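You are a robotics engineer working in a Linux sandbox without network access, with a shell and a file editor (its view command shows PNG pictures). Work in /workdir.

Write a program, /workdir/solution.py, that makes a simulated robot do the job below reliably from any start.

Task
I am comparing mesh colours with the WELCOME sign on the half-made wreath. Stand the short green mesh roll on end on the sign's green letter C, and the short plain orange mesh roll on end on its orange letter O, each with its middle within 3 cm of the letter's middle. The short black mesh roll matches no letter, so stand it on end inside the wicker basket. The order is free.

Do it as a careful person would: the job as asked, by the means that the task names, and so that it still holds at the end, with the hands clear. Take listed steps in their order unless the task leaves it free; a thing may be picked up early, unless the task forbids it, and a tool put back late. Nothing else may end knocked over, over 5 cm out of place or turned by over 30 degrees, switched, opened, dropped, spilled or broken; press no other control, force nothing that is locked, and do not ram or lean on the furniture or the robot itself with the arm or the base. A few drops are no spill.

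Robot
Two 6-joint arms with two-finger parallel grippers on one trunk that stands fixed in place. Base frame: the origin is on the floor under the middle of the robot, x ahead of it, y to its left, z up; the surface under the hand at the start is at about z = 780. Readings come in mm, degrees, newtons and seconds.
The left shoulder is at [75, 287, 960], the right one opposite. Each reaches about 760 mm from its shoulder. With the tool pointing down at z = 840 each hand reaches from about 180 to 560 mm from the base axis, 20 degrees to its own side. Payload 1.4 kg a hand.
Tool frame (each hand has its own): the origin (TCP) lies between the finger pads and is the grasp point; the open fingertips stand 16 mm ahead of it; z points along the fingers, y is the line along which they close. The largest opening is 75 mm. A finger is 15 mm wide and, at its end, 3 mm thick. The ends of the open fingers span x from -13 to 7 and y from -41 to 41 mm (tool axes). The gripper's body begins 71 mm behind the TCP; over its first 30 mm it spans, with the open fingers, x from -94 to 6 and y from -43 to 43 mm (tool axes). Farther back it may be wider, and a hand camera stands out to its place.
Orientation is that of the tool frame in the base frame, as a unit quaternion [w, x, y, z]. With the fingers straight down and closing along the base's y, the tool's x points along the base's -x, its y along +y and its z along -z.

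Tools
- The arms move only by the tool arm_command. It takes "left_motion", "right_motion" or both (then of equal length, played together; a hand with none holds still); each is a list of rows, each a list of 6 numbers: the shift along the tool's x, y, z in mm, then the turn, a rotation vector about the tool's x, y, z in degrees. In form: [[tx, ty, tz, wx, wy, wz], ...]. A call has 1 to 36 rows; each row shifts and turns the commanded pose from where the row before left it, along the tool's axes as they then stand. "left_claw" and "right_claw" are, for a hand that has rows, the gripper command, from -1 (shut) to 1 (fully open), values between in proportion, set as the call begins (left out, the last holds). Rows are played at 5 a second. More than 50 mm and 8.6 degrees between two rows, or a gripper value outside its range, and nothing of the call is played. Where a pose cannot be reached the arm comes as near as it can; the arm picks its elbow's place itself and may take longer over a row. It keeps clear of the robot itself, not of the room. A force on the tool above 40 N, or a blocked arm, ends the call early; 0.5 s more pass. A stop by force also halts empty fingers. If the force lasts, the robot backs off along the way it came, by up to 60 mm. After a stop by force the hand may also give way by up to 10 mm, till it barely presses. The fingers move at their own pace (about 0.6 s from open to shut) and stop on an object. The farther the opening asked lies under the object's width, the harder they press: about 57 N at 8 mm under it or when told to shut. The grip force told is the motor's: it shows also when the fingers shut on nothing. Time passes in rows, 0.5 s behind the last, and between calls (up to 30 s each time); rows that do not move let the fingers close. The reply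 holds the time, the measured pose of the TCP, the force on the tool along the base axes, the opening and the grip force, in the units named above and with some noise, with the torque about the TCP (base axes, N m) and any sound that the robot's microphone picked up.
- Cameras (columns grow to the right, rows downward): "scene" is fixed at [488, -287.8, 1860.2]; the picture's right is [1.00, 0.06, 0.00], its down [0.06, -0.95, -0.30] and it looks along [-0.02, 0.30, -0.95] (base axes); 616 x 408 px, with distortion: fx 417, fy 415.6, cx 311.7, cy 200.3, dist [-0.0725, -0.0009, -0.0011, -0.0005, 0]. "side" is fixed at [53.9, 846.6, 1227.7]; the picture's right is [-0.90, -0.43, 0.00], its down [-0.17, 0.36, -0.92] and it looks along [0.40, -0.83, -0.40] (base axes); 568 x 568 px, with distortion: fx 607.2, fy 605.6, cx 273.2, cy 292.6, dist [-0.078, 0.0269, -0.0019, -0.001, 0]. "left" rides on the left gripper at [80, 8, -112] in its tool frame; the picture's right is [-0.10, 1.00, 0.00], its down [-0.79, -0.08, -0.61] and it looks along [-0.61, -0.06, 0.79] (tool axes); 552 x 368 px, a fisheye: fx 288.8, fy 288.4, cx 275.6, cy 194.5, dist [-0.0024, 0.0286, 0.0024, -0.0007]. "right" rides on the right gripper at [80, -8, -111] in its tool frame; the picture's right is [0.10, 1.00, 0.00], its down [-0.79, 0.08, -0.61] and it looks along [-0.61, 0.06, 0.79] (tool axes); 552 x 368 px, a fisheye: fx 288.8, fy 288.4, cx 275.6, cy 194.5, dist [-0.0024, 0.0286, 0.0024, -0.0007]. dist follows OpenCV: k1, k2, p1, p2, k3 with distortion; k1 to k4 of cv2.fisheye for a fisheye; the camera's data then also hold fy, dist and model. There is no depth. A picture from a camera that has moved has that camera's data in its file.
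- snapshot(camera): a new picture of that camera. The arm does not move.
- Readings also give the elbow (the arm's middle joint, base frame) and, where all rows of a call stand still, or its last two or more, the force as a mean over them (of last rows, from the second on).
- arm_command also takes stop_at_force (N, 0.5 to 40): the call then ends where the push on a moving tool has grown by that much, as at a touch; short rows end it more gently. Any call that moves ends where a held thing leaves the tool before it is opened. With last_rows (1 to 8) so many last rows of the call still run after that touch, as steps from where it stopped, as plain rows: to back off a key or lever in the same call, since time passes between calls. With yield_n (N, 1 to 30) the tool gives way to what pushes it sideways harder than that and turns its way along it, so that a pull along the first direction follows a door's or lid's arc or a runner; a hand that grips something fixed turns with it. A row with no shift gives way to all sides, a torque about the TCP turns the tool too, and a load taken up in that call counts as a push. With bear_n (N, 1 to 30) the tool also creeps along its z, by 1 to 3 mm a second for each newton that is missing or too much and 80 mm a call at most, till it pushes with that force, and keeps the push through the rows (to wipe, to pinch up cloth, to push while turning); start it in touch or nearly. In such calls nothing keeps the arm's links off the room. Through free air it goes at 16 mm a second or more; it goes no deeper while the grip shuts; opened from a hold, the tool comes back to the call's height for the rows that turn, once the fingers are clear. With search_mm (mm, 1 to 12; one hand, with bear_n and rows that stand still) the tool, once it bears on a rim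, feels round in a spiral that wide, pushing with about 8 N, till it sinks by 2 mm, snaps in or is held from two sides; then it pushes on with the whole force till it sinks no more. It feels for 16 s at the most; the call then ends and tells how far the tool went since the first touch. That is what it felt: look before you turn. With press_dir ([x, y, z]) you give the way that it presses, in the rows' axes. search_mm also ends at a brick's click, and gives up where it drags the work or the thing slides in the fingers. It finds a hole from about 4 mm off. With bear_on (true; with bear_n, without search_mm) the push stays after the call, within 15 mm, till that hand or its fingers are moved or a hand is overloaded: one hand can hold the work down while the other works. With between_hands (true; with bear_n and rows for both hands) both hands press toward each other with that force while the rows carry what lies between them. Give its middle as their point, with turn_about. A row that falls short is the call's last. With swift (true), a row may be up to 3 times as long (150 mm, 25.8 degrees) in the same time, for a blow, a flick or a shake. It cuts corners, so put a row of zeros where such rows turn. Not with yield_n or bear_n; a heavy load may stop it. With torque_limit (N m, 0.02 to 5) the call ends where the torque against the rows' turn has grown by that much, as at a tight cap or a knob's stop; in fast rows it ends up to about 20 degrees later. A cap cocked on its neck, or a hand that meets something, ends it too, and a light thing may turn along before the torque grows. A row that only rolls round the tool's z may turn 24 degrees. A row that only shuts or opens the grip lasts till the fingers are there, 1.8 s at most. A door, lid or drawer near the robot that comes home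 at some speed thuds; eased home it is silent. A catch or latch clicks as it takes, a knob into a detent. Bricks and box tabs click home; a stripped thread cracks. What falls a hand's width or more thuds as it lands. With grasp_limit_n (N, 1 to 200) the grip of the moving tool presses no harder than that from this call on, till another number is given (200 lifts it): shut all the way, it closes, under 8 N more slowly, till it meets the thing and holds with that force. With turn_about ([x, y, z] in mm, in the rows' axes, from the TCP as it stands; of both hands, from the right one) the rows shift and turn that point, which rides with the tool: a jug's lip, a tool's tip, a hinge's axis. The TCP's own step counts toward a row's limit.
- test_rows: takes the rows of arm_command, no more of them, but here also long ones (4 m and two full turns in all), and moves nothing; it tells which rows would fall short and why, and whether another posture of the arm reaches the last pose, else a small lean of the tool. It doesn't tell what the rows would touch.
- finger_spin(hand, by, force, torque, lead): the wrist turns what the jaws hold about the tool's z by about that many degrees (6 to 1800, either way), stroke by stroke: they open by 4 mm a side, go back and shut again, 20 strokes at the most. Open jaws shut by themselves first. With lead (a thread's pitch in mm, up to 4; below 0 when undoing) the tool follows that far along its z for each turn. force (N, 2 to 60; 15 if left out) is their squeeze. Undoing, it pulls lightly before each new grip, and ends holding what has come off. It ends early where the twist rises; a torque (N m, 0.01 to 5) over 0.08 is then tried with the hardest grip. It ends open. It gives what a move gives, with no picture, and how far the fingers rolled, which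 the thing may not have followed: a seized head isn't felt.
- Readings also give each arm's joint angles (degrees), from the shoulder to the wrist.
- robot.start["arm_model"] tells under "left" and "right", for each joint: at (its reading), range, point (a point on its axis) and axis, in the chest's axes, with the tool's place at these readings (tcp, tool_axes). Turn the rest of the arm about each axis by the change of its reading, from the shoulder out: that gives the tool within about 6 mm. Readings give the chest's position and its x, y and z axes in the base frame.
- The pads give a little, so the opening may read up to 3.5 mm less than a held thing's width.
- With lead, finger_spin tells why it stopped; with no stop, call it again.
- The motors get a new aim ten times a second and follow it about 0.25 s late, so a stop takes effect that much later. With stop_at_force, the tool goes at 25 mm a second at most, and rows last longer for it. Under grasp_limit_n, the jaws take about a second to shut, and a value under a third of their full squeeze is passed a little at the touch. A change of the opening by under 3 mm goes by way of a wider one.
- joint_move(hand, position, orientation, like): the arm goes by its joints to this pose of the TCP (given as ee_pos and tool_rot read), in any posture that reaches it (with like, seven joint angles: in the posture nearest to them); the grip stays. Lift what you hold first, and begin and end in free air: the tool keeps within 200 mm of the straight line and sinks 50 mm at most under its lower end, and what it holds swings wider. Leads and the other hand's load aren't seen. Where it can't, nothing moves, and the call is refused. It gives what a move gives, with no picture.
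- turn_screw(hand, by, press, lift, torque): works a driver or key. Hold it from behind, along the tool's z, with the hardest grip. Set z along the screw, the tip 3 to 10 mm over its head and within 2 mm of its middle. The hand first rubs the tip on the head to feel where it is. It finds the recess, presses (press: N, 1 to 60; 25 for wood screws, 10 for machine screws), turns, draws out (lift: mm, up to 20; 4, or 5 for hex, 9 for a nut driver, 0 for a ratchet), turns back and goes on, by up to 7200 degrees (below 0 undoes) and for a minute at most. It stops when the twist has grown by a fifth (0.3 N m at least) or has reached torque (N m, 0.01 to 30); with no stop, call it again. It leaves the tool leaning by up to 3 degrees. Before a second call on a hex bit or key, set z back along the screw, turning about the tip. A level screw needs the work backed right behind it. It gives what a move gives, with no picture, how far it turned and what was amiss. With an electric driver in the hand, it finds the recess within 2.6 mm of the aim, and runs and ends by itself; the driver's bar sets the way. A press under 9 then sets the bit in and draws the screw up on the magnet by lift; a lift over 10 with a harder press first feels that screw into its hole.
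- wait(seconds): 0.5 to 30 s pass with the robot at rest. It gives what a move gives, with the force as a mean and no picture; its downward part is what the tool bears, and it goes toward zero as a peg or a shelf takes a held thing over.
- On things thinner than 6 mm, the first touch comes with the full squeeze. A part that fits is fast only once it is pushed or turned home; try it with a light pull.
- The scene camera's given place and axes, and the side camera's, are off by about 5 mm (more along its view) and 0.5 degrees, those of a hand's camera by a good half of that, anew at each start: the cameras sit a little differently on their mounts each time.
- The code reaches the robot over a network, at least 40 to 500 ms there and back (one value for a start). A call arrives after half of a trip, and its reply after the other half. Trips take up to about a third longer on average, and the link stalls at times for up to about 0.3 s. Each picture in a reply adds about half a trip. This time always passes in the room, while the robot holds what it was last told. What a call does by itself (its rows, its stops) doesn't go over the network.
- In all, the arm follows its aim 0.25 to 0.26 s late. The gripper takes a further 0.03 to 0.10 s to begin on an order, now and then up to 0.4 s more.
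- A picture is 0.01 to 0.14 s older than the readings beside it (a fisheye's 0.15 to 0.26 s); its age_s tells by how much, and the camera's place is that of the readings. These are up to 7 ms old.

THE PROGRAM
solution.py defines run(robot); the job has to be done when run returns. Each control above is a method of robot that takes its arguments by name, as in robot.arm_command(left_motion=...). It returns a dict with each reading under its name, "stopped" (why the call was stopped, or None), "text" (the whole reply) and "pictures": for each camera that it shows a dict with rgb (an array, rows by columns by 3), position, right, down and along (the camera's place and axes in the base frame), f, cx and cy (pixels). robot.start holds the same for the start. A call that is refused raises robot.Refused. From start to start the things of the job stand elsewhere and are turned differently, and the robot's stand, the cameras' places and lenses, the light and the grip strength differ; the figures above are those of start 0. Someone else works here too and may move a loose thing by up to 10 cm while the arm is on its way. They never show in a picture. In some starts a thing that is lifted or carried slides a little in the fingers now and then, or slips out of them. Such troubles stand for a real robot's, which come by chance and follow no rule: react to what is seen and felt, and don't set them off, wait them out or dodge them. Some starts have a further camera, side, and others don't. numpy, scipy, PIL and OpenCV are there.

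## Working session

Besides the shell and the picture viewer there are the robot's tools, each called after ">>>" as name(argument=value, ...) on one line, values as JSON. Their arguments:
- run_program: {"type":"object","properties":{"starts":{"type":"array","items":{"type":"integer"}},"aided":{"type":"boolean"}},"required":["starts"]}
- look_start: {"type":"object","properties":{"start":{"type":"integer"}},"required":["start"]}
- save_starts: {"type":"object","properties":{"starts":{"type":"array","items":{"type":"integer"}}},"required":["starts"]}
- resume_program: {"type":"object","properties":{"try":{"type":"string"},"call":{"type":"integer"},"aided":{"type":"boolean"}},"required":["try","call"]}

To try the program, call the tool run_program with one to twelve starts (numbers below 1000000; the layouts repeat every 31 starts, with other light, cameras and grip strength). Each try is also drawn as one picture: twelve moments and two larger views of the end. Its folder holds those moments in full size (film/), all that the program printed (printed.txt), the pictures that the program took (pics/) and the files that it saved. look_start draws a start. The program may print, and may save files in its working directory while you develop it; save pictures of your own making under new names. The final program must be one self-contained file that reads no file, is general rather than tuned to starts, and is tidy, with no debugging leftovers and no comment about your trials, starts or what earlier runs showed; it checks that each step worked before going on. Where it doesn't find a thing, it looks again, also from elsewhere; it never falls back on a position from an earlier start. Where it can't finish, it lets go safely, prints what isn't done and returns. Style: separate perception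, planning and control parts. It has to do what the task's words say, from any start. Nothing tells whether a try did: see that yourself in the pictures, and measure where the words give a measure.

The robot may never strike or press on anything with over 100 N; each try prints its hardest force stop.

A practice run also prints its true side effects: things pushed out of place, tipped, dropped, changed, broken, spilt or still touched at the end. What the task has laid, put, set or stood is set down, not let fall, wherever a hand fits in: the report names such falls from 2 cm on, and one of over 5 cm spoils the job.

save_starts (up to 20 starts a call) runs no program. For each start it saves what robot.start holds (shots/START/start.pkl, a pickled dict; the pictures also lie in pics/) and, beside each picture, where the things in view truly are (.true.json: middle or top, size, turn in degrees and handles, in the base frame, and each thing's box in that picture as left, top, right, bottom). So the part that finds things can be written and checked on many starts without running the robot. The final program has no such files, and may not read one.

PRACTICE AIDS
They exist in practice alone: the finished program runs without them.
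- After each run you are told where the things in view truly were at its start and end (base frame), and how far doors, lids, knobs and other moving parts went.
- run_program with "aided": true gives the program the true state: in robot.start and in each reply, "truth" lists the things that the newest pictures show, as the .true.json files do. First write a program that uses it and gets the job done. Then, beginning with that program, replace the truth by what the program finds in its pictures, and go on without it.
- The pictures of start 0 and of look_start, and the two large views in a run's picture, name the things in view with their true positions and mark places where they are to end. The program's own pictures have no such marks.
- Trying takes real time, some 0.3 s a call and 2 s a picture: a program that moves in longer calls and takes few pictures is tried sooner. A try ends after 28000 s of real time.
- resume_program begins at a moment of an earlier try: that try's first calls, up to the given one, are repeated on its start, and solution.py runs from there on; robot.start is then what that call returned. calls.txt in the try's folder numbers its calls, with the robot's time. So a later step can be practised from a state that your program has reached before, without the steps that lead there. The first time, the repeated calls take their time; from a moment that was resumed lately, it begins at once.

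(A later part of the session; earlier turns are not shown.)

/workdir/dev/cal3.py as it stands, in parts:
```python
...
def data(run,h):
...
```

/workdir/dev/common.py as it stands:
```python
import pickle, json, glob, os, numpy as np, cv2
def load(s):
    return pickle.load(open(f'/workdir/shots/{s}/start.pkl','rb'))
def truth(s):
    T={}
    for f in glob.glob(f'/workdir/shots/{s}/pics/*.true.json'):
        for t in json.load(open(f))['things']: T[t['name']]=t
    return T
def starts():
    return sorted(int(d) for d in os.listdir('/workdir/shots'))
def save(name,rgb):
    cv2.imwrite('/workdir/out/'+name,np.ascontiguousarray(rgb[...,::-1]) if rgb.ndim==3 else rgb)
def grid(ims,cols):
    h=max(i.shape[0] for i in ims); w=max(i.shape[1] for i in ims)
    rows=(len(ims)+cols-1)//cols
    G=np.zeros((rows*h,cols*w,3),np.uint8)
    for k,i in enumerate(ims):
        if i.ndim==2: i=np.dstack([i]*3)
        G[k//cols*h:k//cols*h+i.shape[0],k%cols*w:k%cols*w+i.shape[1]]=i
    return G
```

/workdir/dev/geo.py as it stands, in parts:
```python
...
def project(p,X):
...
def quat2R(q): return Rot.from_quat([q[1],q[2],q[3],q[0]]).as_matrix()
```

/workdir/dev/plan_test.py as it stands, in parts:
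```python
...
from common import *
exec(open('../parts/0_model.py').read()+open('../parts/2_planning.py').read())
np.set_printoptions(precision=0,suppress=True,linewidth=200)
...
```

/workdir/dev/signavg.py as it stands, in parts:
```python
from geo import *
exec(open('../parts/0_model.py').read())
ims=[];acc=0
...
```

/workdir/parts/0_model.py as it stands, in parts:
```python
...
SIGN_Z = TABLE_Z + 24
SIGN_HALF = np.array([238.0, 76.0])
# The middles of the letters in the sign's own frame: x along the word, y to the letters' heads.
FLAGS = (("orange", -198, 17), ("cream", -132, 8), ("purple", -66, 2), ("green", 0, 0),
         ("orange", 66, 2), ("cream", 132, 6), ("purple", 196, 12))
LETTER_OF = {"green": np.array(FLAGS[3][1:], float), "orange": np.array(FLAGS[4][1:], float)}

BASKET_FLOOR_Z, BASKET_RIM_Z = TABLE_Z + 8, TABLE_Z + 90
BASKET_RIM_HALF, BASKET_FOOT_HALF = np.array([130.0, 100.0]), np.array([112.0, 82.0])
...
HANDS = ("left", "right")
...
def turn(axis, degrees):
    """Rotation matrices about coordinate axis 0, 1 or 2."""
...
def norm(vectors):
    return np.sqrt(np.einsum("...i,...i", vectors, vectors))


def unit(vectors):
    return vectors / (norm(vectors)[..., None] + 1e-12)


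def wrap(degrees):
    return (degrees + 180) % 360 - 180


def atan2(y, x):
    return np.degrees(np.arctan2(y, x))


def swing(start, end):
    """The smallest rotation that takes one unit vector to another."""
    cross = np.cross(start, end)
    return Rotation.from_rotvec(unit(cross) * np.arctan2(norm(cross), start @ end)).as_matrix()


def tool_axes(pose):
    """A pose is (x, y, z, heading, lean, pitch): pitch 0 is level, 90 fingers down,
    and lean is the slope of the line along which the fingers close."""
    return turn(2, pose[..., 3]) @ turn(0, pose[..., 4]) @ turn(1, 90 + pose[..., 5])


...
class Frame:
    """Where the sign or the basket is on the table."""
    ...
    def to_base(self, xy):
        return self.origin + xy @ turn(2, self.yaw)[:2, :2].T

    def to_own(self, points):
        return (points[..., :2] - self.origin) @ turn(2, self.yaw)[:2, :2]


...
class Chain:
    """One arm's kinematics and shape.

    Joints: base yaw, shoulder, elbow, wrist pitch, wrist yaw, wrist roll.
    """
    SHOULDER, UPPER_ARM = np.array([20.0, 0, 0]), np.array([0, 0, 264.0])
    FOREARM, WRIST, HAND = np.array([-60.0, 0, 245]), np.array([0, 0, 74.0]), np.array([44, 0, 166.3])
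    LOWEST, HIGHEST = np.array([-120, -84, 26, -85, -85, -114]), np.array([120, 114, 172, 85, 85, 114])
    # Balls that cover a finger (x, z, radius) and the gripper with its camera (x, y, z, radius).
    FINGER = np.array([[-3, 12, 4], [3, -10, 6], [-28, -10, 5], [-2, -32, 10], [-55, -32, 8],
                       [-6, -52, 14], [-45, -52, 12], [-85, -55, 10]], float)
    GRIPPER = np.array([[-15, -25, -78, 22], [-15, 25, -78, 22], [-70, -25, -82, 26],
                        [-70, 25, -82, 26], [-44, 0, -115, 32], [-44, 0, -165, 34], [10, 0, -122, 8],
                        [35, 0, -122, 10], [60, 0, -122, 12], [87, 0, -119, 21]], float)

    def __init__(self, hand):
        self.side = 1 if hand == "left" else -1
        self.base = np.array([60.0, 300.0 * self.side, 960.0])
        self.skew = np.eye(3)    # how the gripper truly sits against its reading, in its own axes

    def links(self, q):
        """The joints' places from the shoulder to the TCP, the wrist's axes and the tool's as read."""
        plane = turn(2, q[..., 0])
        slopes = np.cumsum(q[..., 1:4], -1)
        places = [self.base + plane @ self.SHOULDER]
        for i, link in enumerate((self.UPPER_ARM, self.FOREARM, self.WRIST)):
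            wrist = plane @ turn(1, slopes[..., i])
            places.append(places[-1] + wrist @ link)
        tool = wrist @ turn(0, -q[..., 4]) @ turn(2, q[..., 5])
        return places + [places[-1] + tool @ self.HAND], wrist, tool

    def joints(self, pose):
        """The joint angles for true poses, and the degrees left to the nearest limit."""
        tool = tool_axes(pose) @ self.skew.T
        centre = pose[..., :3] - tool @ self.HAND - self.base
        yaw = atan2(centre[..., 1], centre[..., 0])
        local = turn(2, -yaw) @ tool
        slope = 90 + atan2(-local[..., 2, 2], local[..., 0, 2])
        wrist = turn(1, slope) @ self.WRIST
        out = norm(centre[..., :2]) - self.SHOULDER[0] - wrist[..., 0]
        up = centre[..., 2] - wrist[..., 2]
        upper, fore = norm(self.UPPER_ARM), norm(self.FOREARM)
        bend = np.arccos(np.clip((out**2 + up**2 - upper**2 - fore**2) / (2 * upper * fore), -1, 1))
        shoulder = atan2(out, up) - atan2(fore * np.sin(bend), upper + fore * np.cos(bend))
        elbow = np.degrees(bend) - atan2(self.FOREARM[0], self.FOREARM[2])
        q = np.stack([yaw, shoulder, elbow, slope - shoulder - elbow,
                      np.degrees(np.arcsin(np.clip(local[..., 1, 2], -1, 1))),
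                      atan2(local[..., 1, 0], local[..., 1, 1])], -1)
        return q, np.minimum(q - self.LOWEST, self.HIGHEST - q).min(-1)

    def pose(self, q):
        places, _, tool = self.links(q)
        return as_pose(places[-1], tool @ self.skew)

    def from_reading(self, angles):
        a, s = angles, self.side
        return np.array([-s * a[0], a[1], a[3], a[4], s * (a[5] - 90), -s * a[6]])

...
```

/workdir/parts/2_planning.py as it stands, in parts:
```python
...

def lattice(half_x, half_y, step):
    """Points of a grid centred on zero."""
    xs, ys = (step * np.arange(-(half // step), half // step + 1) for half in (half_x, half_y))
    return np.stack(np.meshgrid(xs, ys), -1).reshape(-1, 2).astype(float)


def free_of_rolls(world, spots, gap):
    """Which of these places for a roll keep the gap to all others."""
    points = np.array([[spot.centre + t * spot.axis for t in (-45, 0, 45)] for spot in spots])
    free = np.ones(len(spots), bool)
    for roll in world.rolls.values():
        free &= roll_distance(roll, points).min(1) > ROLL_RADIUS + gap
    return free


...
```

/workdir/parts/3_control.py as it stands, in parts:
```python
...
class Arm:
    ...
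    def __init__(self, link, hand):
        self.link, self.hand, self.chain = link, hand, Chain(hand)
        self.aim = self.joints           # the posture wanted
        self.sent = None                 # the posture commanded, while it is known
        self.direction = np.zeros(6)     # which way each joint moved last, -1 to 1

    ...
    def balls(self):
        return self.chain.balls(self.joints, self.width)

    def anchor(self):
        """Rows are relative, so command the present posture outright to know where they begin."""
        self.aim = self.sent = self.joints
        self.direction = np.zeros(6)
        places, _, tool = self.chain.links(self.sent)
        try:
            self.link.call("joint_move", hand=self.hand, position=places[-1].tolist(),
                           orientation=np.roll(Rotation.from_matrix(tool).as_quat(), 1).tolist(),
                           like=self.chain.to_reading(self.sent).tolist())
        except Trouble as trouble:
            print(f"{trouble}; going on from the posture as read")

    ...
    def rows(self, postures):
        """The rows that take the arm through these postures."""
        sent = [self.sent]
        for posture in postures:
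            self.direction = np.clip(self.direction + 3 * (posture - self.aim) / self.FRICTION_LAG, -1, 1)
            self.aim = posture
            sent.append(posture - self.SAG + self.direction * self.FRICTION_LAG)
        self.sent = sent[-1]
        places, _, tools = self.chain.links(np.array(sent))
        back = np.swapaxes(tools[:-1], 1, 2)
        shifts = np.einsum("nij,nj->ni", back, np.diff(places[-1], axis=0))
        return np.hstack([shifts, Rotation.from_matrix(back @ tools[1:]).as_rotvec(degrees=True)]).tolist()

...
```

View /workdir/out/a.png

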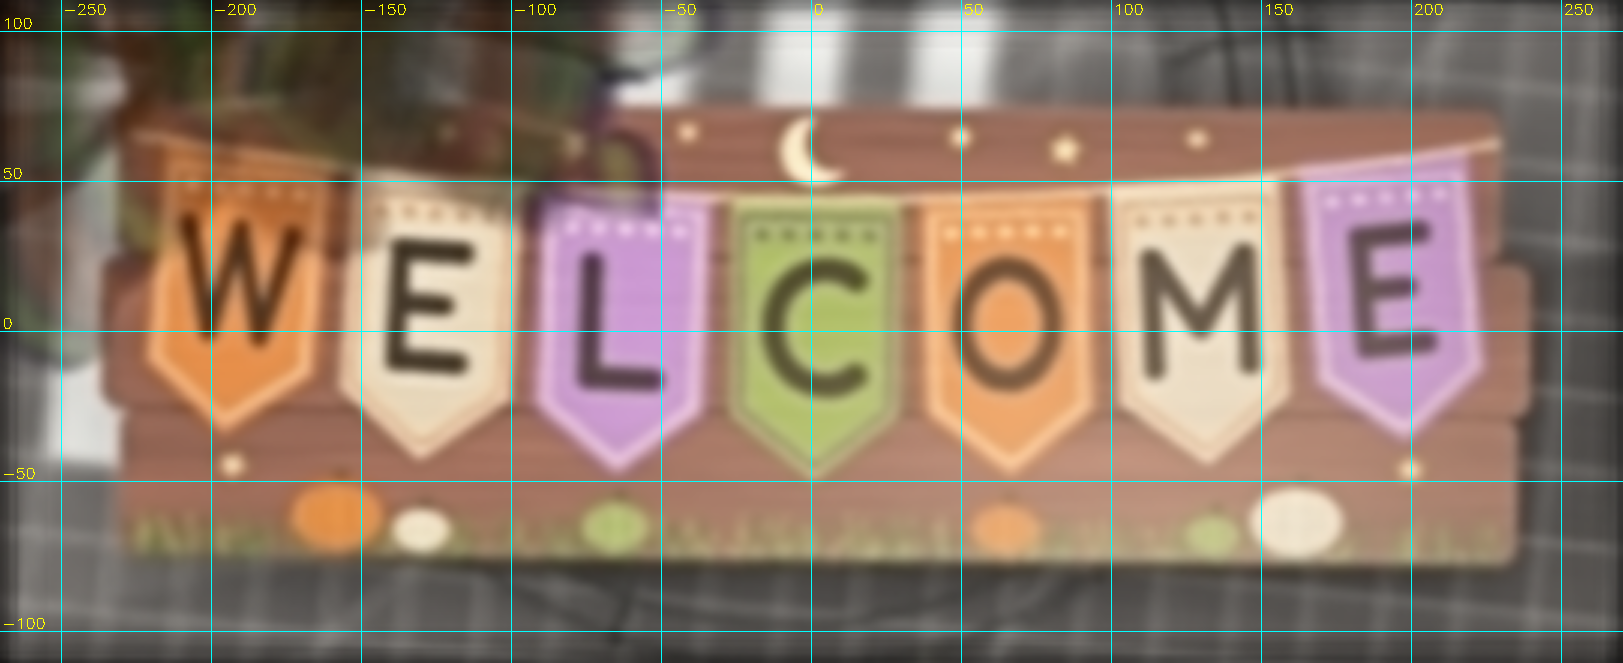

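```bash
cd /workdir/dev && cat > cal5.py <<'E'
from cal3 import *
D=[]
for s in [4,6,7,8,12]:
    for h in HANDS:
        ch,q,X,tl,l=data(f'006_start{s}',h)
        if h=='left' and s in (4,7):
            _,q2,X2,tl2,_=data(f'007_start{s}',h);q=np.vstack([q,q2[::3]]);X=np.vstack([X,X2[::3]]);tl=np.r_[tl,tl2[::3]]
        k=q[:,2]>42;D.append((ch,q[k],X[k],tl[k],s,h))
def res(y,show=False):
    o=[]
    for (ch,q,X,tl,s,h),x in zip(D,y[3:].reshape(-1,14)):
        qq=q+x[:6];qq[:,1:4]+=y[:3]*np.sin(np.radians(np.cumsum(q[:,1:4],1)))
        P,_,R=ch.links(qq);ax=R@unit(np.array([x[12]/57,x[13]/57,-1]))
        e=np.column_stack([P[-1]+R@x[6:9]+x[9:12]-X,2*(np.degrees(np.arccos(ax[:,2]))-tl)])
        if show: print(s,h,e.std(0),x[:6],x[9:12])
        o+=[e.ravel(),x*0.02]
    return np.concatenate(o)
r=least_squares(res,np.zeros(3+14*len(D)));print(r.x[:3].round(2).tolist());res(r.x,True)
E
python3 cal5.py
python3 - <<'E'
from geo import *
ims=[]
for h in ('left','right'):
  for s in starts()[:24]:
    st=load(s);p=st['pictures'][h];R=quat2R(st[h+'_tool_rot']);o=np.array(st[h+'_ee_pos'])
    row=[]
    for y in (-37.5,37.5):
        u=project(p,o+R@[0,y,16.])
        im=cv2.getRectSubPix(p['rgb'],(32,48),(float(u[0]),float(u[1])));im=cv2.resize(im,None,fx=3,fy=3,interpolation=cv2.INTER_CUBIC);cv2.circle(im,(48,72),2,(0,255,255),-1);row.append(im)
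    ims.append(np.hstack(row))
    if s<5: print(h,(p['position']-o)@R,np.array(p['along'])@R*100,p['f'],p['rgb'].shape,p['model'])
save('a.png',grid(ims,8))
E
```

```text
[0.23, 0.77, 0.14]
4 left [ 0.7  1.3  1.2  0.9] [-0.4 -0.  -0.8  4.6  2.1 -0.3] [18.2 -4.5 -5. ]
4 right [ 0.4  0.9  0.6  0.8] [ 0.1 -0.2 -0.6 -0.6 -0.4  0.1] [-2.7  0.8  0. ]
6 left [ 0.5  0.9  0.5  0.6] [-0.  -0.1 -0.5  1.5 -0.1 -0.1] [ 6.5  0.4 -0.1]
6 right [ 0.5  1.1  0.6  0.5] [ 0.1 -0.1 -0.9  3.6 -0.3  0.3] [13.5 -0.1 -2.7]
7 left [ 0.7  0.8  0.7  0.7] [-0.1 -0.1 -0.5 -3.6 -0.5 -0.8] [-14.8   4.7   3. ]
7 right [ 0.5  0.8  0.8  0.7] [-0.6 -0.4 -0.2  0.8  1.9 -0.4] [ 5.5 -0.7 -1.1]
8 left [ 0.5  0.8  0.8  0.8] [-0.1 -0.1 -0.6 -1.3  0.2  0.3] [-5.  -1.   1.1]
8 right [ 0.4  0.9  0.8  0.8] [ 0.3  0.  -0.7  0.2 -1.3  1. ] [ 0.4  0.6  0.7]
12 left [ 0.6  1.   0.8  0.6] [-0.1 -0.3 -0.2  0.6  0.5 -0.8] [ 4.3 -0.2  0.3]
12 right [ 0.5  0.8  0.8  0.8] [-0.3 -0.3 -0.5  1.4  1.4  1.6] [ 6.8 -4.8 -1.3]
left [  79.9    7.9 -111.3] [-60.8  -5.9  79.2] 288.8 (368, 552, 3) fisheye
left [  80.3    7.9 -111.2] [-60.8  -6.1  79.1] 288.8 (368, 552, 3) fisheye
left [  79.8    7.8 -111.2] [-60.9  -6.1  79.1] 288.8 (368, 552, 3) fisheye
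left [  80.1    7.9 -111.4] [-60.9  -5.7  79.1] 288.8 (368, 552, 3) fisheye
left [  80.1    7.5 -111.1] [-61.   -6.1  79. ] 288.8 (368, 552, 3) fisheye
right [  79.7   -8.3 -111.6] [-60.9   6.   79.1] 288.8 (368, 552, 3) fisheye
right [  79.6   -7.8 -112.2] [-60.9   5.9  79.1] 288.8 (368, 552, 3) fisheye
right [  80.2   -8.5 -111.7] [-60.9   5.8  79.1] 288.8 (368, 552, 3) fisheye
right [  79.6   -7.5 -111.6] [-61.   6.  79.] 288.8 (368, 552, 3) fisheye
right [  80.1   -7.3 -112. ] [-60.9   6.   79.1] 288.8 (368, 552, 3) fisheye
```

View /workdir/out/a.png

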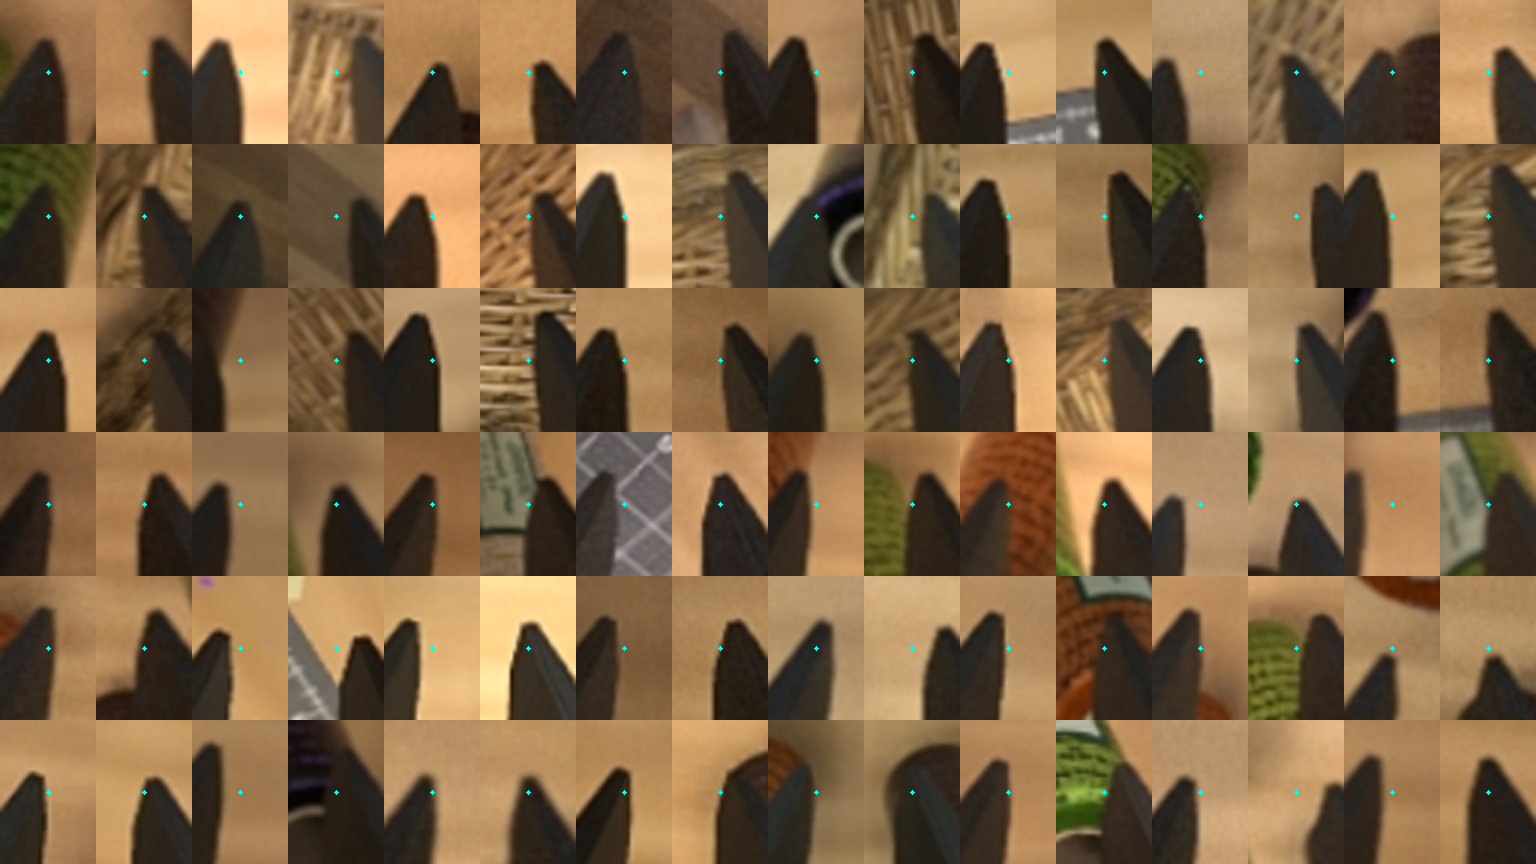

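```bash
cd /workdir/dev && cat > finger.py <<'E'
from geo import *
from scipy.optimize import minimize
D=[]
for h in ('left','right'):
  for s in starts():
    st=load(s);p=st['pictures'][h];R=quat2R(st[h+'_tool_rot']);o=np.array(st[h+'_ee_pos'])
    q=dict(p,position=(p['position']-o)@R,right=p['right']@R,down=p['down']@R,along=p['along']@R)
    D.append((q,np.log(p['rgb'].astype(np.float32).mean(2)+8)))
def outline(x):
    t=np.linspace(0.08,1,8)[:,None]
    tip=np.array([7,37.5,16.]);a=np.array([x[0],37.5,x[1]]);b=np.array([-60,37.5,x[2]]);c=np.array([7,x[3],16]);d=np.array([6,x[4],-20])
    P=np.vstack([tip+t[1::3]*(a-tip),a+t*(b-a),c+t*(d-c)]);N=np.vstack([np.tile([0,-1,0],(11,1)),np.tile([0,1,0],(8,1))])
    P=np.vstack([P,[[7,39,16]]*2]);N=np.vstack([N,[[.8,0,.6]]*2])
    return np.vstack([P,P*[1,-1,1]]),np.vstack([N,N*[1,-1,1]])
def score(q,L,P,N,sh):
    f=lambda X:(lambda uv:cv2.remap(L,uv[...,0],uv[...,1],cv2.INTER_LINEAR))(project(q,X[None]-sh[:,None]).astype(np.float32))
    return np.clip(f(P+N)-f(P-N),-1,1).mean(1)
g=np.stack(np.meshgrid(*[np.arange(-10,10.1,1)]*3),-1).reshape(-1,3)
x=np.array([-13,16,-30,40.5,50.])
for it in range(3):
    P,N=outline(x);S=np.array([g[score(q,L,P,N,g).argmax()] for q,L in D]);print(np.median(S,0),S.mean(0),S.std(0),np.abs(S).max(0));S0=S-S.mean(0)*[1,0,1]
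    r=minimize(lambda x:-np.mean([score(q,L,*outline(x),s[None]) for (q,L),s in zip(D,S0)]),x,method='Nelder-Mead',options=dict(maxfev=250));x=r.x;print(x,r.fun)
ims=[]
for (q,L),s in list(zip(D,S0))[::9][:8]:
    im=cv2.resize(q['rgb'],None,fx=2,fy=2)
    for u in project(q,outline(x)[0]-s): cv2.circle(im,(int(2*u[0]+1),int(2*u[1]+1)),1,(0,255,255),-1)
    ims.append(im[270:560,260:860])
save('a.png',grid(ims,2))
E
python3 finger.py
```

```text
[1. 0. 2.] [0.8 0.2 2.7] [3.6 1.6 4.7] [10.  5. 10.]
[-15.6   1.  -69.2  39.4  48. ] -0.4486653804779053
[ 1.  0. -1.] [ 1.2  0.1 -0.7] [2.7 1.5 3.1] [9. 3. 9.]
[-16.8   1.  -61.7  38.7  47.3] -0.583937406539917
[0. 0. 1.] [0.1 0.1 0.6] [2.7 1.5 3.2] [ 8.  3. 10.]
[-17.1   1.1 -62.4  38.8  47.4] -0.5930231213569641
```

View /workdir/out/a.png

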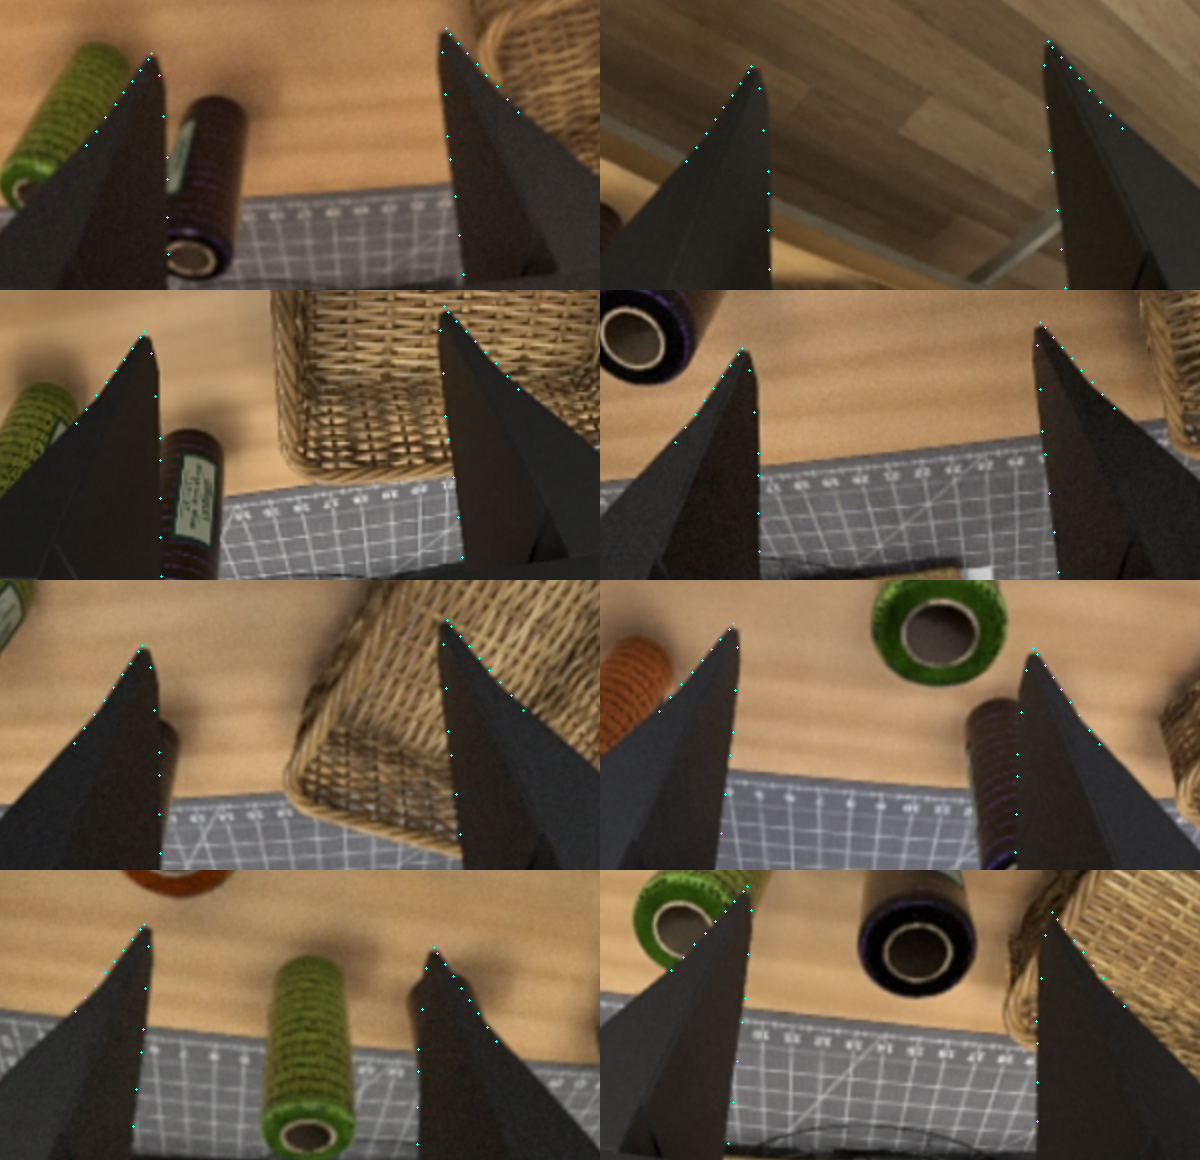

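```bash
cd /workdir && python3 - <<'E'
import re
s=open('parts/0_model.py').read()
a=s.index('# The middles of the letters');b=s.index('BASKET_FLOOR_Z,')
s=s[:a]+'''# The middles of the letters in the sign's own frame: x along the word, y to the letters' heads.
LETTERS = np.array([[64.2 * i, 1.55 * i * i] for i in range(-3, 4)])
LETTER_OF = {"green": LETTERS["WELCOME".index("C")], "orange": LETTERS["WELCOME".index("O")]}

'''+s[b:]
s=s.replace('''    def __init__(self, hand):
        self.side = 1 if hand == "left" else -1
        self.base = np.array([60.0, 300.0 * self.side, 960.0])
        self.skew = np.eye(3)    # how the gripper truly sits against its reading, in its own axes
''','''    def __init__(self, hand, offsets=0.0, shift=0.0):
        """The arm's joints truly stand `offsets` from their readings, and all of it `shift` away."""
        self.side = 1 if hand == "left" else -1
        self.base = np.array([60.0, 300.0 * self.side, 960.0]) + shift
        self.offsets = offsets
''')
s=s.replace('''the wrist's axes and the tool's as read."""
''','''the wrist's axes and the tool's."""
        q = q + self.offsets
''')
s=s.replace("tool_axes(pose) @ self.skew.T","tool_axes(pose)").replace("tool @ self.skew","tool").replace("for true poses","for poses")
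s=s.replace("atan2(local[..., 1, 0], local[..., 1, 1])], -1)","atan2(local[..., 1, 0], local[..., 1, 1])], -1) - self.offsets")
s=s.replace('''    LOWEST, HIGHEST = np.array([-120, -84, 26, -85, -85, -114])''','''    # The elbow stays a little bent, since the arm is unsteady at full stretch.
    LOWEST, HIGHEST = np.array([-120, -84, 34, -85, -85, -114])''')
s=s.replace('''    def to_own(self, points):''','''    def points(self, xy, z):
        return at_height(self.to_base(xy), z)

    def to_own(self, points):''')
s=s.replace('''def swing(start, end):''','''def ramp(value, low, high):
    return np.clip((value - low) / (high - low), 0, 1)


def lattice(half_x, half_y, step):
    """A grid of points centred on zero, as rows by columns by 2."""
    xs, ys = (step * np.arange(-(half // step), half // step + 1) for half in (half_x, half_y))
    return np.stack(np.meshgrid(xs, ys), -1).astype(float)


def at_height(xy, z):
    return np.concatenate([xy, np.broadcast_to(z, xy.shape[:-1])[..., None]], -1)


def swing(start, end):''')
open('parts/0_model.py','w').write(s)
s=open('parts/2_planning.py').read()
a=s.index('def lattice');b=s.index('def free_of_rolls')
s=s[:a]+s[b:]
s=re.sub(r'(lattice\([^)]*\))',r'\1.reshape(-1, 2)',s)
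open('parts/2_planning.py','w').write(s)
s=open('parts/3_control.py').read()
s=s.replace("self.link, self.hand, self.chain = link, hand, Chain(hand)","self.link, self.hand = link, hand\n        self.chain = self.as_read = Chain(hand)    # calibration replaces the first")
s=s.replace("self.chain.links(self.sent)","self.as_read.links(self.sent)").replace("self.chain.links(np.array(sent))","self.as_read.links(np.array(sent))")
open('parts/3_control.py','w').write(s)
E
cat > parts/1a_view.py <<'E'


# --------------------------------------------------------------------------------------
# Perception: pictures, the sign, and calibration on it
# --------------------------------------------------------------------------------------

def tones(rgb):
    """Brightness, red over green and green over blue, all as logarithms."""
    red, green, blue = cv2.split(np.log(np.float32(rgb) + 8))
    return cv2.merge([(red + green + blue) / 3, red - green, green - blue])


@dataclass
class Camera:
    """A lens, its place, and its axes (columns: the picture's right, its down, the view)."""
    lens: dict
    position: np.ndarray
    axes: np.ndarray

    @classmethod
    def of(cls, picture):
        axes = np.column_stack([picture[key] for key in ("right", "down", "along")])
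        return cls(picture, np.array(picture["position"], float), axes)

    def moved(self, shift, rotation=np.eye(3)):
        return Camera(self.lens, shift + rotation @ self.position, rotation @ self.axes)

    def rays(self, points):
        return unit((points - self.position) @ self.axes)

    def pixels(self, points):
        x, y, z = np.moveaxis(np.float32(self.rays(points)), -1, 0)
        lens, k = self.lens, np.float32([*self.lens.get("dist", ()), 0, 0, 0, 0, 0])
        if lens.get("model") == "fisheye":
            across = np.hypot(x, y) + 1e-9
            angle = np.arctan2(across, z)
            scale = angle * np.polyval([k[3], k[2], k[1], k[0], 1], angle ** 2) / across
            u, v, in_front = x * scale, y * scale, z > 0
        else:
            x, y = x / np.maximum(z, 0.4), y / np.maximum(z, 0.4)
            r2 = x * x + y * y
            scale = np.polyval([k[4], k[1], k[0], 1], r2) + 2 * (k[2] * y + k[3] * x)
            u, v, in_front = x * scale + k[3] * r2, y * scale + k[2] * r2, z > 0.55
        u = np.where(in_front, lens["f"] * u + lens["cx"], -1e4)
        return np.float32(np.stack([u, lens.get("fy", lens["f"]) * v + lens["cy"]], -1))


class View:
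    """A picture with its camera. What the robot's own parts (given as balls) hide is unknown."""

    def __init__(self, rgb, camera, centres, radii):
        self.camera, self.tones = camera, tones(rgb)
        self.veil = np.zeros(rgb.shape[:2] + (1,), np.float32)
        offsets = centres - camera.position
        across = unit(np.cross(offsets, camera.axes[:, 1]))
        spokes = CIRCLE @ np.stack([across, np.cross(unit(offsets), across)], 1)
        outlines = camera.pixels(centres[:, None] + radii[:, None, None] * spokes)
        for outline in outlines[(norm(offsets) > 60) & (np.abs(outlines) < 5000).all((1, 2))]:
            cv2.fillConvexPoly(self.veil, np.int32(outline.round()), np.nan)

    def sample(self, image, points):
        """The image's values where a 2D array of points shows; NaN outside the picture."""
        return cv2.remap(image, self.camera.pixels(points), None, cv2.INTER_LINEAR,
                         borderValue=(np.nan,) * 4)

    def pixel_size(self, points):
        return norm(points - self.camera.position) / self.camera.lens["f"]

    def plan_view(self, points):
        """The tones at a grid of points, with the unknown ones made neutral."""
        values = self.sample(self.tones + self.veil, points)
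        return np.where(np.isnan(values), self.tones.mean((0, 1)), values)


CIRCLE = turn(2, np.arange(0, 360, 30.0))[:, :2, 0]


def draw_sign():
    """The print of the sign at 1 mm a pixel, rows along the sign's y, the C in the middle."""
    orange, cream, purple, green = (235, 155, 90), (234, 218, 190), (205, 158, 208), (180, 192, 110)
    oval = turn(2, np.arange(45, 406, 15.0))[:, :2, 0] * [14.5, 19.5]
    e = [(11, 20), (-11, 20), (-11, 0), (6, 0), (-11, 0), (-11, -20), (11, -20)]
    strokes = ([(-19, 20), (-9, -20), (0, 19), (9, -20), (19, 20)], e, [(-10, 20), (-10, -20), (11, -20)],
               oval[:19] * [1.2, 1] + [4, 0], oval, [(-16, -20), (-16, 20), (0, -5), (16, 20), (16, -20)], e)
    flag = [(-29, 42), (29, 42), (29, -25), (0, -50), (-29, -25)]
    image = np.full((121, 461, 3), (168, 112, 95), np.uint8)
    for middle, colour, stroke in zip(LETTERS, (orange, cream, purple, green) * 2, strokes):
        frame = Frame(middle + [230, 60], middle[0] / 33)
        outline, letter = (np.int32(16 * frame.to_base(np.array(shape))) for shape in (flag, stroke))
        cv2.fillPoly(image, [outline], colour, cv2.LINE_AA, 4)
        cv2.polylines(image, [letter], False, (70, 55, 45), 5, cv2.LINE_AA, 4)
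    return tones(cv2.GaussianBlur(image, (0, 0), 2))


SIGN_PRINT = draw_sign()


def best_match(image, pattern):
    """The best correlation, and its offset in pixels from the middle of the image."""
    scores = cv2.matchTemplate(image, np.ascontiguousarray(pattern), cv2.TM_CCOEFF_NORMED)
    _, best, _, (x, y) = cv2.minMaxLoc(scores)
    near = np.pad(scores, 1, "edge")[y:y + 3, x:x + 3]
    finer = [(a - c) / (2 * (a - 2 * b + c) - 1e-9) for a, b, c in (near[1], near[:, 1])]
    return best, np.add([x, y], finer) - (np.array(scores.shape[::-1]) - 1) / 2


def search_sign(view, near, reach, turns):
    """Roughly where the sign shows, within a reach and some turns of a first guess."""
    found = []
    for yaw in near.yaw + turns:
        frame = Frame(near.origin, yaw)
        image = view.plan_view(frame.points(lattice(230 + reach, 60 + reach, 5), SIGN_Z))
        score, offset = best_match(cv2.blur(image, (3, 3)), cv2.blur(SIGN_PRINT, (15, 15))[::5, ::5])
        found.append((score, Frame(frame.to_base(5 * offset), yaw)))
    return max(found, key=lambda item: item[0])[1]


def sight_letters(view, sign, reach):
    """The numbers of the letters that show near their places, and the points where they show."""
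    numbers, points = [], []
    for number, middle in enumerate(LETTERS):
        pattern = cv2.getRectSubPix
        pattern = cv2.remap(SIGN_PRINT, np.float32(middle + [230, 60] + lattice(30, 32, 1)), None, cv2.INTER_LINEAR)
        image = view.plan_view(sign.points(middle + lattice(30 + reach, 32 + reach, 1), SIGN_Z))
        score, offset = best_match(image, pattern)
        hidden = np.isnan(view.sample(view.veil, sign.points(middle + offset + lattice(20, 20, 10), SIGN_Z)))
        DBG.append(score if not hidden.any() else np.nan)
        if score > 0.65 and np.abs(offset).max() < reach - 1 and not hidden.any():
            numbers.append(number)
            points.append(sign.points(middle + offset, SIGN_Z))
    return np.array(numbers, int), np.reshape(points, (-1, 3))


def fit_sign(views, near):
    """The sign's frame from the letters that show near a first guess, or None if too few do."""
    sightings = [sight_letters(view, near, 16) for view in views]
    numbers, points = (np.concatenate(part) for part in zip(*sightings))
    if len(set(numbers)) < 3:
        return None
    fit = least_squares(lambda x: (Frame(x[:2], x[2]).to_base(LETTERS[numbers]) - points[:, :2]).ravel(),
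                        [*near.origin, near.yaw], loss="soft_l1")
    return Frame(fit.x[:2], fit.x[2]) if np.median(np.abs(fit.fun)) < 3 else None


def find_sign(view):
    return fit_sign([view], search_sign(view, Frame(np.array([650.0, 0]), 0), 600, np.arange(0, 360, 6.0)))


def fit_mount(mount, pictures):
    """Shift a hand camera (in tool axes) so that the open fingers show where they are."""
    corners = np.array([[-60, 37.5, -62], [-17, 37.5, 1], [7, 37.5, 16], [7, 38.8, 16], [6, 47.4, -20]])
    outward = np.repeat([[0, -1, 0], [0, -1, 0], [0.8, 0, 0.6], [0, 1, 0]], [8, 3, 2, 8], 0)
    outline = np.vstack([np.linspace(a, b, count + 2)[1:-1]
                         for a, b, count in zip(corners, corners[1:], [8, 3, 2, 8])])
    outline, outward = (np.vstack([part, part * [1, -1, 1]]) for part in (outline, outward))
    brightness = np.mean([tones(rgb)[..., 0] for rgb in pictures], 0)
    for step in (1.2, 0.25):
        shifts = step * (np.indices((21, 21, 21)).reshape(3, -1).T - 10)
        outside, inside = (cv2.remap(brightness, mount.pixels(outline + side * outward - shifts[:, None]),
                                     None, cv2.INTER_LINEAR) for side in (0.7, -0.7))
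        mount = mount.moved(shifts[(outside - inside).mean(1).argmax()])
    return mount


def mounted(mount, chain, joints):
    places, _, tool = chain.links(joints)
    return mount.moved(places[-1], tool)


def fit_chain(hand, mount, sightings):
    """The arm's true kinematics, from sightings (joints, known points, the camera's rays to them).

    Also gives the typical misfit in degrees.
    """
    usual = np.array([0.6, 0.25, 0.25, 2.5, 2, 2, 15, 15, 4])

    def misfits(x):
        chain = Chain(hand, x[:6], x[6:])
        return np.degrees(np.vstack([mounted(mount, chain, joints).rays(points) - rays
                                     for joints, points, rays in sightings]))

    fit = least_squares(lambda x: np.append(np.arcsinh(misfits(x) / 0.4), x / usual), np.zeros(9), x_scale=usual)
    return Chain(hand, fit.x[:6], fit.x[6:]), np.median(norm(misfits(fit.x)))
E
cat > dev/lib.py <<'E'
from common import *
import time,sys
DBG=[]
exec(compile(''.join(open(f).read() for f in sorted(glob.glob('/workdir/parts/*.py'))),'parts','exec'))
np.set_printoptions(precision=1,suppress=True,linewidth=200,sign=' ')
def start_view(st,cam):
    B=[Chain(h).balls(Chain(h).from_reading(st[h+'_joint angles']),st[h+'_gripper_width']) for h in HANDS]
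    p=st['pictures'][cam]
    return View(p['rgb'],Camera.of(p),*[np.concatenate(b) for b in zip(*B)])
def true_sign(T): return Frame(np.array(T['welcome sign']['centre'][:2]),T['welcome sign']['yaw'])
E
cd dev && python3 - <<'E'
from lib import *
for s in starts():
    st=load(s);g=true_sign(truth(s));o=''
    for cam in ['scene','side']:
        DBG.clear();t=time.time();f=find_sign(start_view(st,cam))
        o+=f" | {cam} {None if f is None else (f.origin-g.origin,round(float(wrap(f.yaw-g.yaw)),1))} {np.int32(np.nan_to_num(DBG)*100)}"
    print(s,o.replace('array',''),'%.1f'%(time.time()-t))
E
```

```text
0  | scene (([ 6.2, -4.7]), -0.3) [ 56  86  88  76  80  93  87] | side (([ 3.6, -6.4]), -0.7) [ 55  89  77  62  50  84  70] 2.2
1  | scene (([ 6.8,  4.3]), -0.4) [ 60  86  89  84  87  93  84] | side (([-2.3,  3.2]), -0.6) [ 50  79  70  64  52  82  65] 2.3
2  | scene (([-3.8,  5.6]), -0.0) [ 49  68  85  77  81  92  85] | side (([-20. ,  25.8]), -1.4) [ 51  80  71  50  47  70  60] 2.3
3  | scene (([-5.4, -1.1]), -1.2) [ 60  82  85  80  83  91  83] | side (([-5.3, -3.3]), -0.7) [ 56  85  72  55  48  80  62] 2.4
4  | scene (([-11.6,   3.8]), -0.4) [ 30  72  76  62  57  92  80] | side (([ 5.6, -7.2]), -0.3) [ 36  63  14  32  65  91  76] 2.2
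5  | scene (([ 2.,  2.]), -0.5) [ 55  80  87  80  70  87  81] | side (([-1.6, -1.4]), 0.0) [ 32  79  83  76  71  92  86] 2.1
6  | scene (([ 5.1, -9. ]), -0.5) [ 64  84  88  84  86  93  84] | side (([ 3. , -3.8]), -0.3) [ 41  72   8  36  68  92  77] 2.3
7  | scene (([ 5.4, -7.1]), -1.0) [ 59  84  88  82  83  93  86] | side None [ 32  50  27  25  28  65  71] 2.4
8  | scene (([-2.1, -6.8]), -0.7) [ 55  76  84  79  82  89  81] | side (([  1.2, -12.9]), -0.3) [ 48  83  65  50  52  90  77] 2.3
9  | scene (([-6.8, -1. ]), -0.7) [ 52  84  83  71  70  92  81] | side (([ 2.6, -6.9]), -0.1) [ 45  87  78  54  48  85  70] 2.4
10  | scene (([-0.4, -0.6]), -0.6) [ 59  83  87  81  84  92  84] | side None [ 30  35  15  28  36  37  68] 2.4
11  | scene (([ 3.1, -1.6]), -0.4) [ 59  87  88  83  84  93  85] | side (([-0.8,  5.7]), -0.5) [ 53  87  69  57  49  74  63] 2.5
12  | scene (([-8.7,  3.5]), -0.3) [ 57  84  86  80  80  94  86] | side (([-4.2, -0.6]), -0.6) [ 36  46  25  67  67  93  80] 2.2
13  | scene (([ 4.2,  0.2]), -0.4) [ 53  85  81  65  64  93  76] | side (([ 0.6, -2.5]), -0.4) [ 51  83  77  63  55  89  71] 2.5
14  | scene (([-4. ,  0.6]), -0.3) [ 56  85  85  74  75  93  85] | side None [ 34  62  21  36  58  90  74] 2.4
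15  | scene (([  1.3, -12.6]), -0.2) [ 54  81  84  77  78  93  84] | side (([ 8.6, -0.9]), -0.1) [ 37  42  33  64  66  92  79] 2.4
16  | scene (([ 6.4, -3.9]), -0.4) [ 44  82  73  54  50  92  76] | side (([-2.6,  8.4]), -0.5) [ 48  84  76  60  48  87  70] 2.3
17  | scene (([-1. , -2.9]), -0.1) [ 58  82  88  80  84  93  86] | side (([ 0.1, -3.1]), -0.4) [ 40  82  80  72  67  91  83] 2.3
18  | scene (([-2.5, 18.7]), -0.4) [ 57  89  84  75  75  93  88] | side (([  0.6,  11.5]), -0.4) [ 57  87  80  62  56  86  70] 2.4
19  | scene (([ 3.6,  0.5]), -0.9) [ 51  86  87  76  75  94  87] | side (([  4.1,  25.1]), -0.4) [ 46  72  71  46  48  87  71] 2.4
20  | scene (([-8.5,  4.2]), -0.2) [ 55  72  77  76  82  89  84] | side None [ 25  50  42  22  25  52  69] 2.4
21  | scene (([  0.9,  15. ]), -0.3) [ 60  79  81  79  82  91  86] | side (([ 5.4,  6.2]), -0.3) [ 58  85  76  59  49  75  72] 2.4
22  | scene (([  6.1,  10.7]), -0.5) [ 47  82  24  57  67  90  73] | side (([-0.5,  4.1]), -0.2) [ 46  82  84  77  71  93  86] 2.4
23  | scene (([ 12.2, -15.6]), -0.1) [ 61  80  84  80  85  93  88] | side (([10.7, -2.5]), 0.2) [ 57  86  76  60  56  83  66] 2.4
24  | scene (([-4. ,  7.4]), 0.5) [ 49  64  73  74  68  84  78] | side (([ 6.9,  3.3]), -0.4) [ 49  82  69  56  59  92  76] 2.3
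25  | scene (([ 1.6, -2.8]), -0.2) [ 58  82  89  85  85  92  84] | side (([ 4.3, -2.9]), -0.6) [ 57  90  82  63  58  88  74] 2.5
26  | scene (([ 1.5, -1.1]), -0.3) [ 35  57  16  64  68  92  77] | side (([ 7.3, -5.4]), -0.4) [ 47  77  83  79  73  92  84] 2.6
27  | scene (([ 7.4, -0.2]), 0.2) [ 54  76  84  81  85  90  81] | side (([  3.8, -11.2]), -0.1) [ 33  81  12  31  57  91  73] 2.8
28  | scene (([ 12.2,   2.8]), -0.6) [ 56  87  87  77  75  93  83] | side None [ 40  60  21  45  58  92  78] 2.7
29  | scene (([ 6.7, -2.6]), -0.4) [ 61  85  84  71  72  93  80] | side (([ 8.9, -6. ]), -0.6) [ 43  78  75  64  62  91  81] 2.5
30  | scene (([ 3.1,  2.4]), -0.4) [ 66  79  84  79  86  87  80] | side (([-0.9, -1. ]), -0.5) [ 57  77  69  54  48  72  66] 2.6
31  | scene (([-12.3,   4.9]), -0.5) [ 55  73  81  79  64  85  79] | side (([ 3.4,  5.5]), -0.4) [ 45  84  79  66  63  91  84] 2.3
32  | scene (([ 3., -6.]), -0.3) [ 48  69  81  78  71  84  77] | side (([-4.8,  9.3]), -0.2) [ 48  84  83  75  69  92  85] 2.3
33  | scene (([ 4. ,  2.7]), -0.1) [ 52  85  88  77  80  93  86] | side (([ -3.4, -10.1]), -0.3) [ 39  79  12  28  56  93  80] 2.6
35  | scene (([ 0. , -4.2]), -0.6) [ 59  81  85  78  79  93  84] | side (([ 6.8, -2.4]), -0.6) [ 45  81  83  75  70  89  84] 2.7
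36  | scene (([ 3.6, -5.5]), -0.5) [ 41  62  82  76  79  87  77] | side (([ 6.1,  2.7]), -0.2) [ 43  75  71  51  50  84  65] 2.2
37  | scene (([-7.9,  2. ]), -0.7) [ 49  69  86  83  80  88  77] | side (([ 4.1,  3.8]), -0.3) [ 47  85  74  57  52  84  65] 2.6
38  | scene (([ 4.7, -8.7]), -0.6) [ 55  87  87  76  76  93  85] | side (([ 1.3, -6.2]), -0.3) [ 33  67   7  35  49  91  76] 2.7
39  | scene (([ 16.1,   5.2]), -1.0) [ 58  87  89  77  75  93  83] | side (([ 6.2, -9.9]), -0.1) [ 48  84  82  64  50  91  74] 2.6
```

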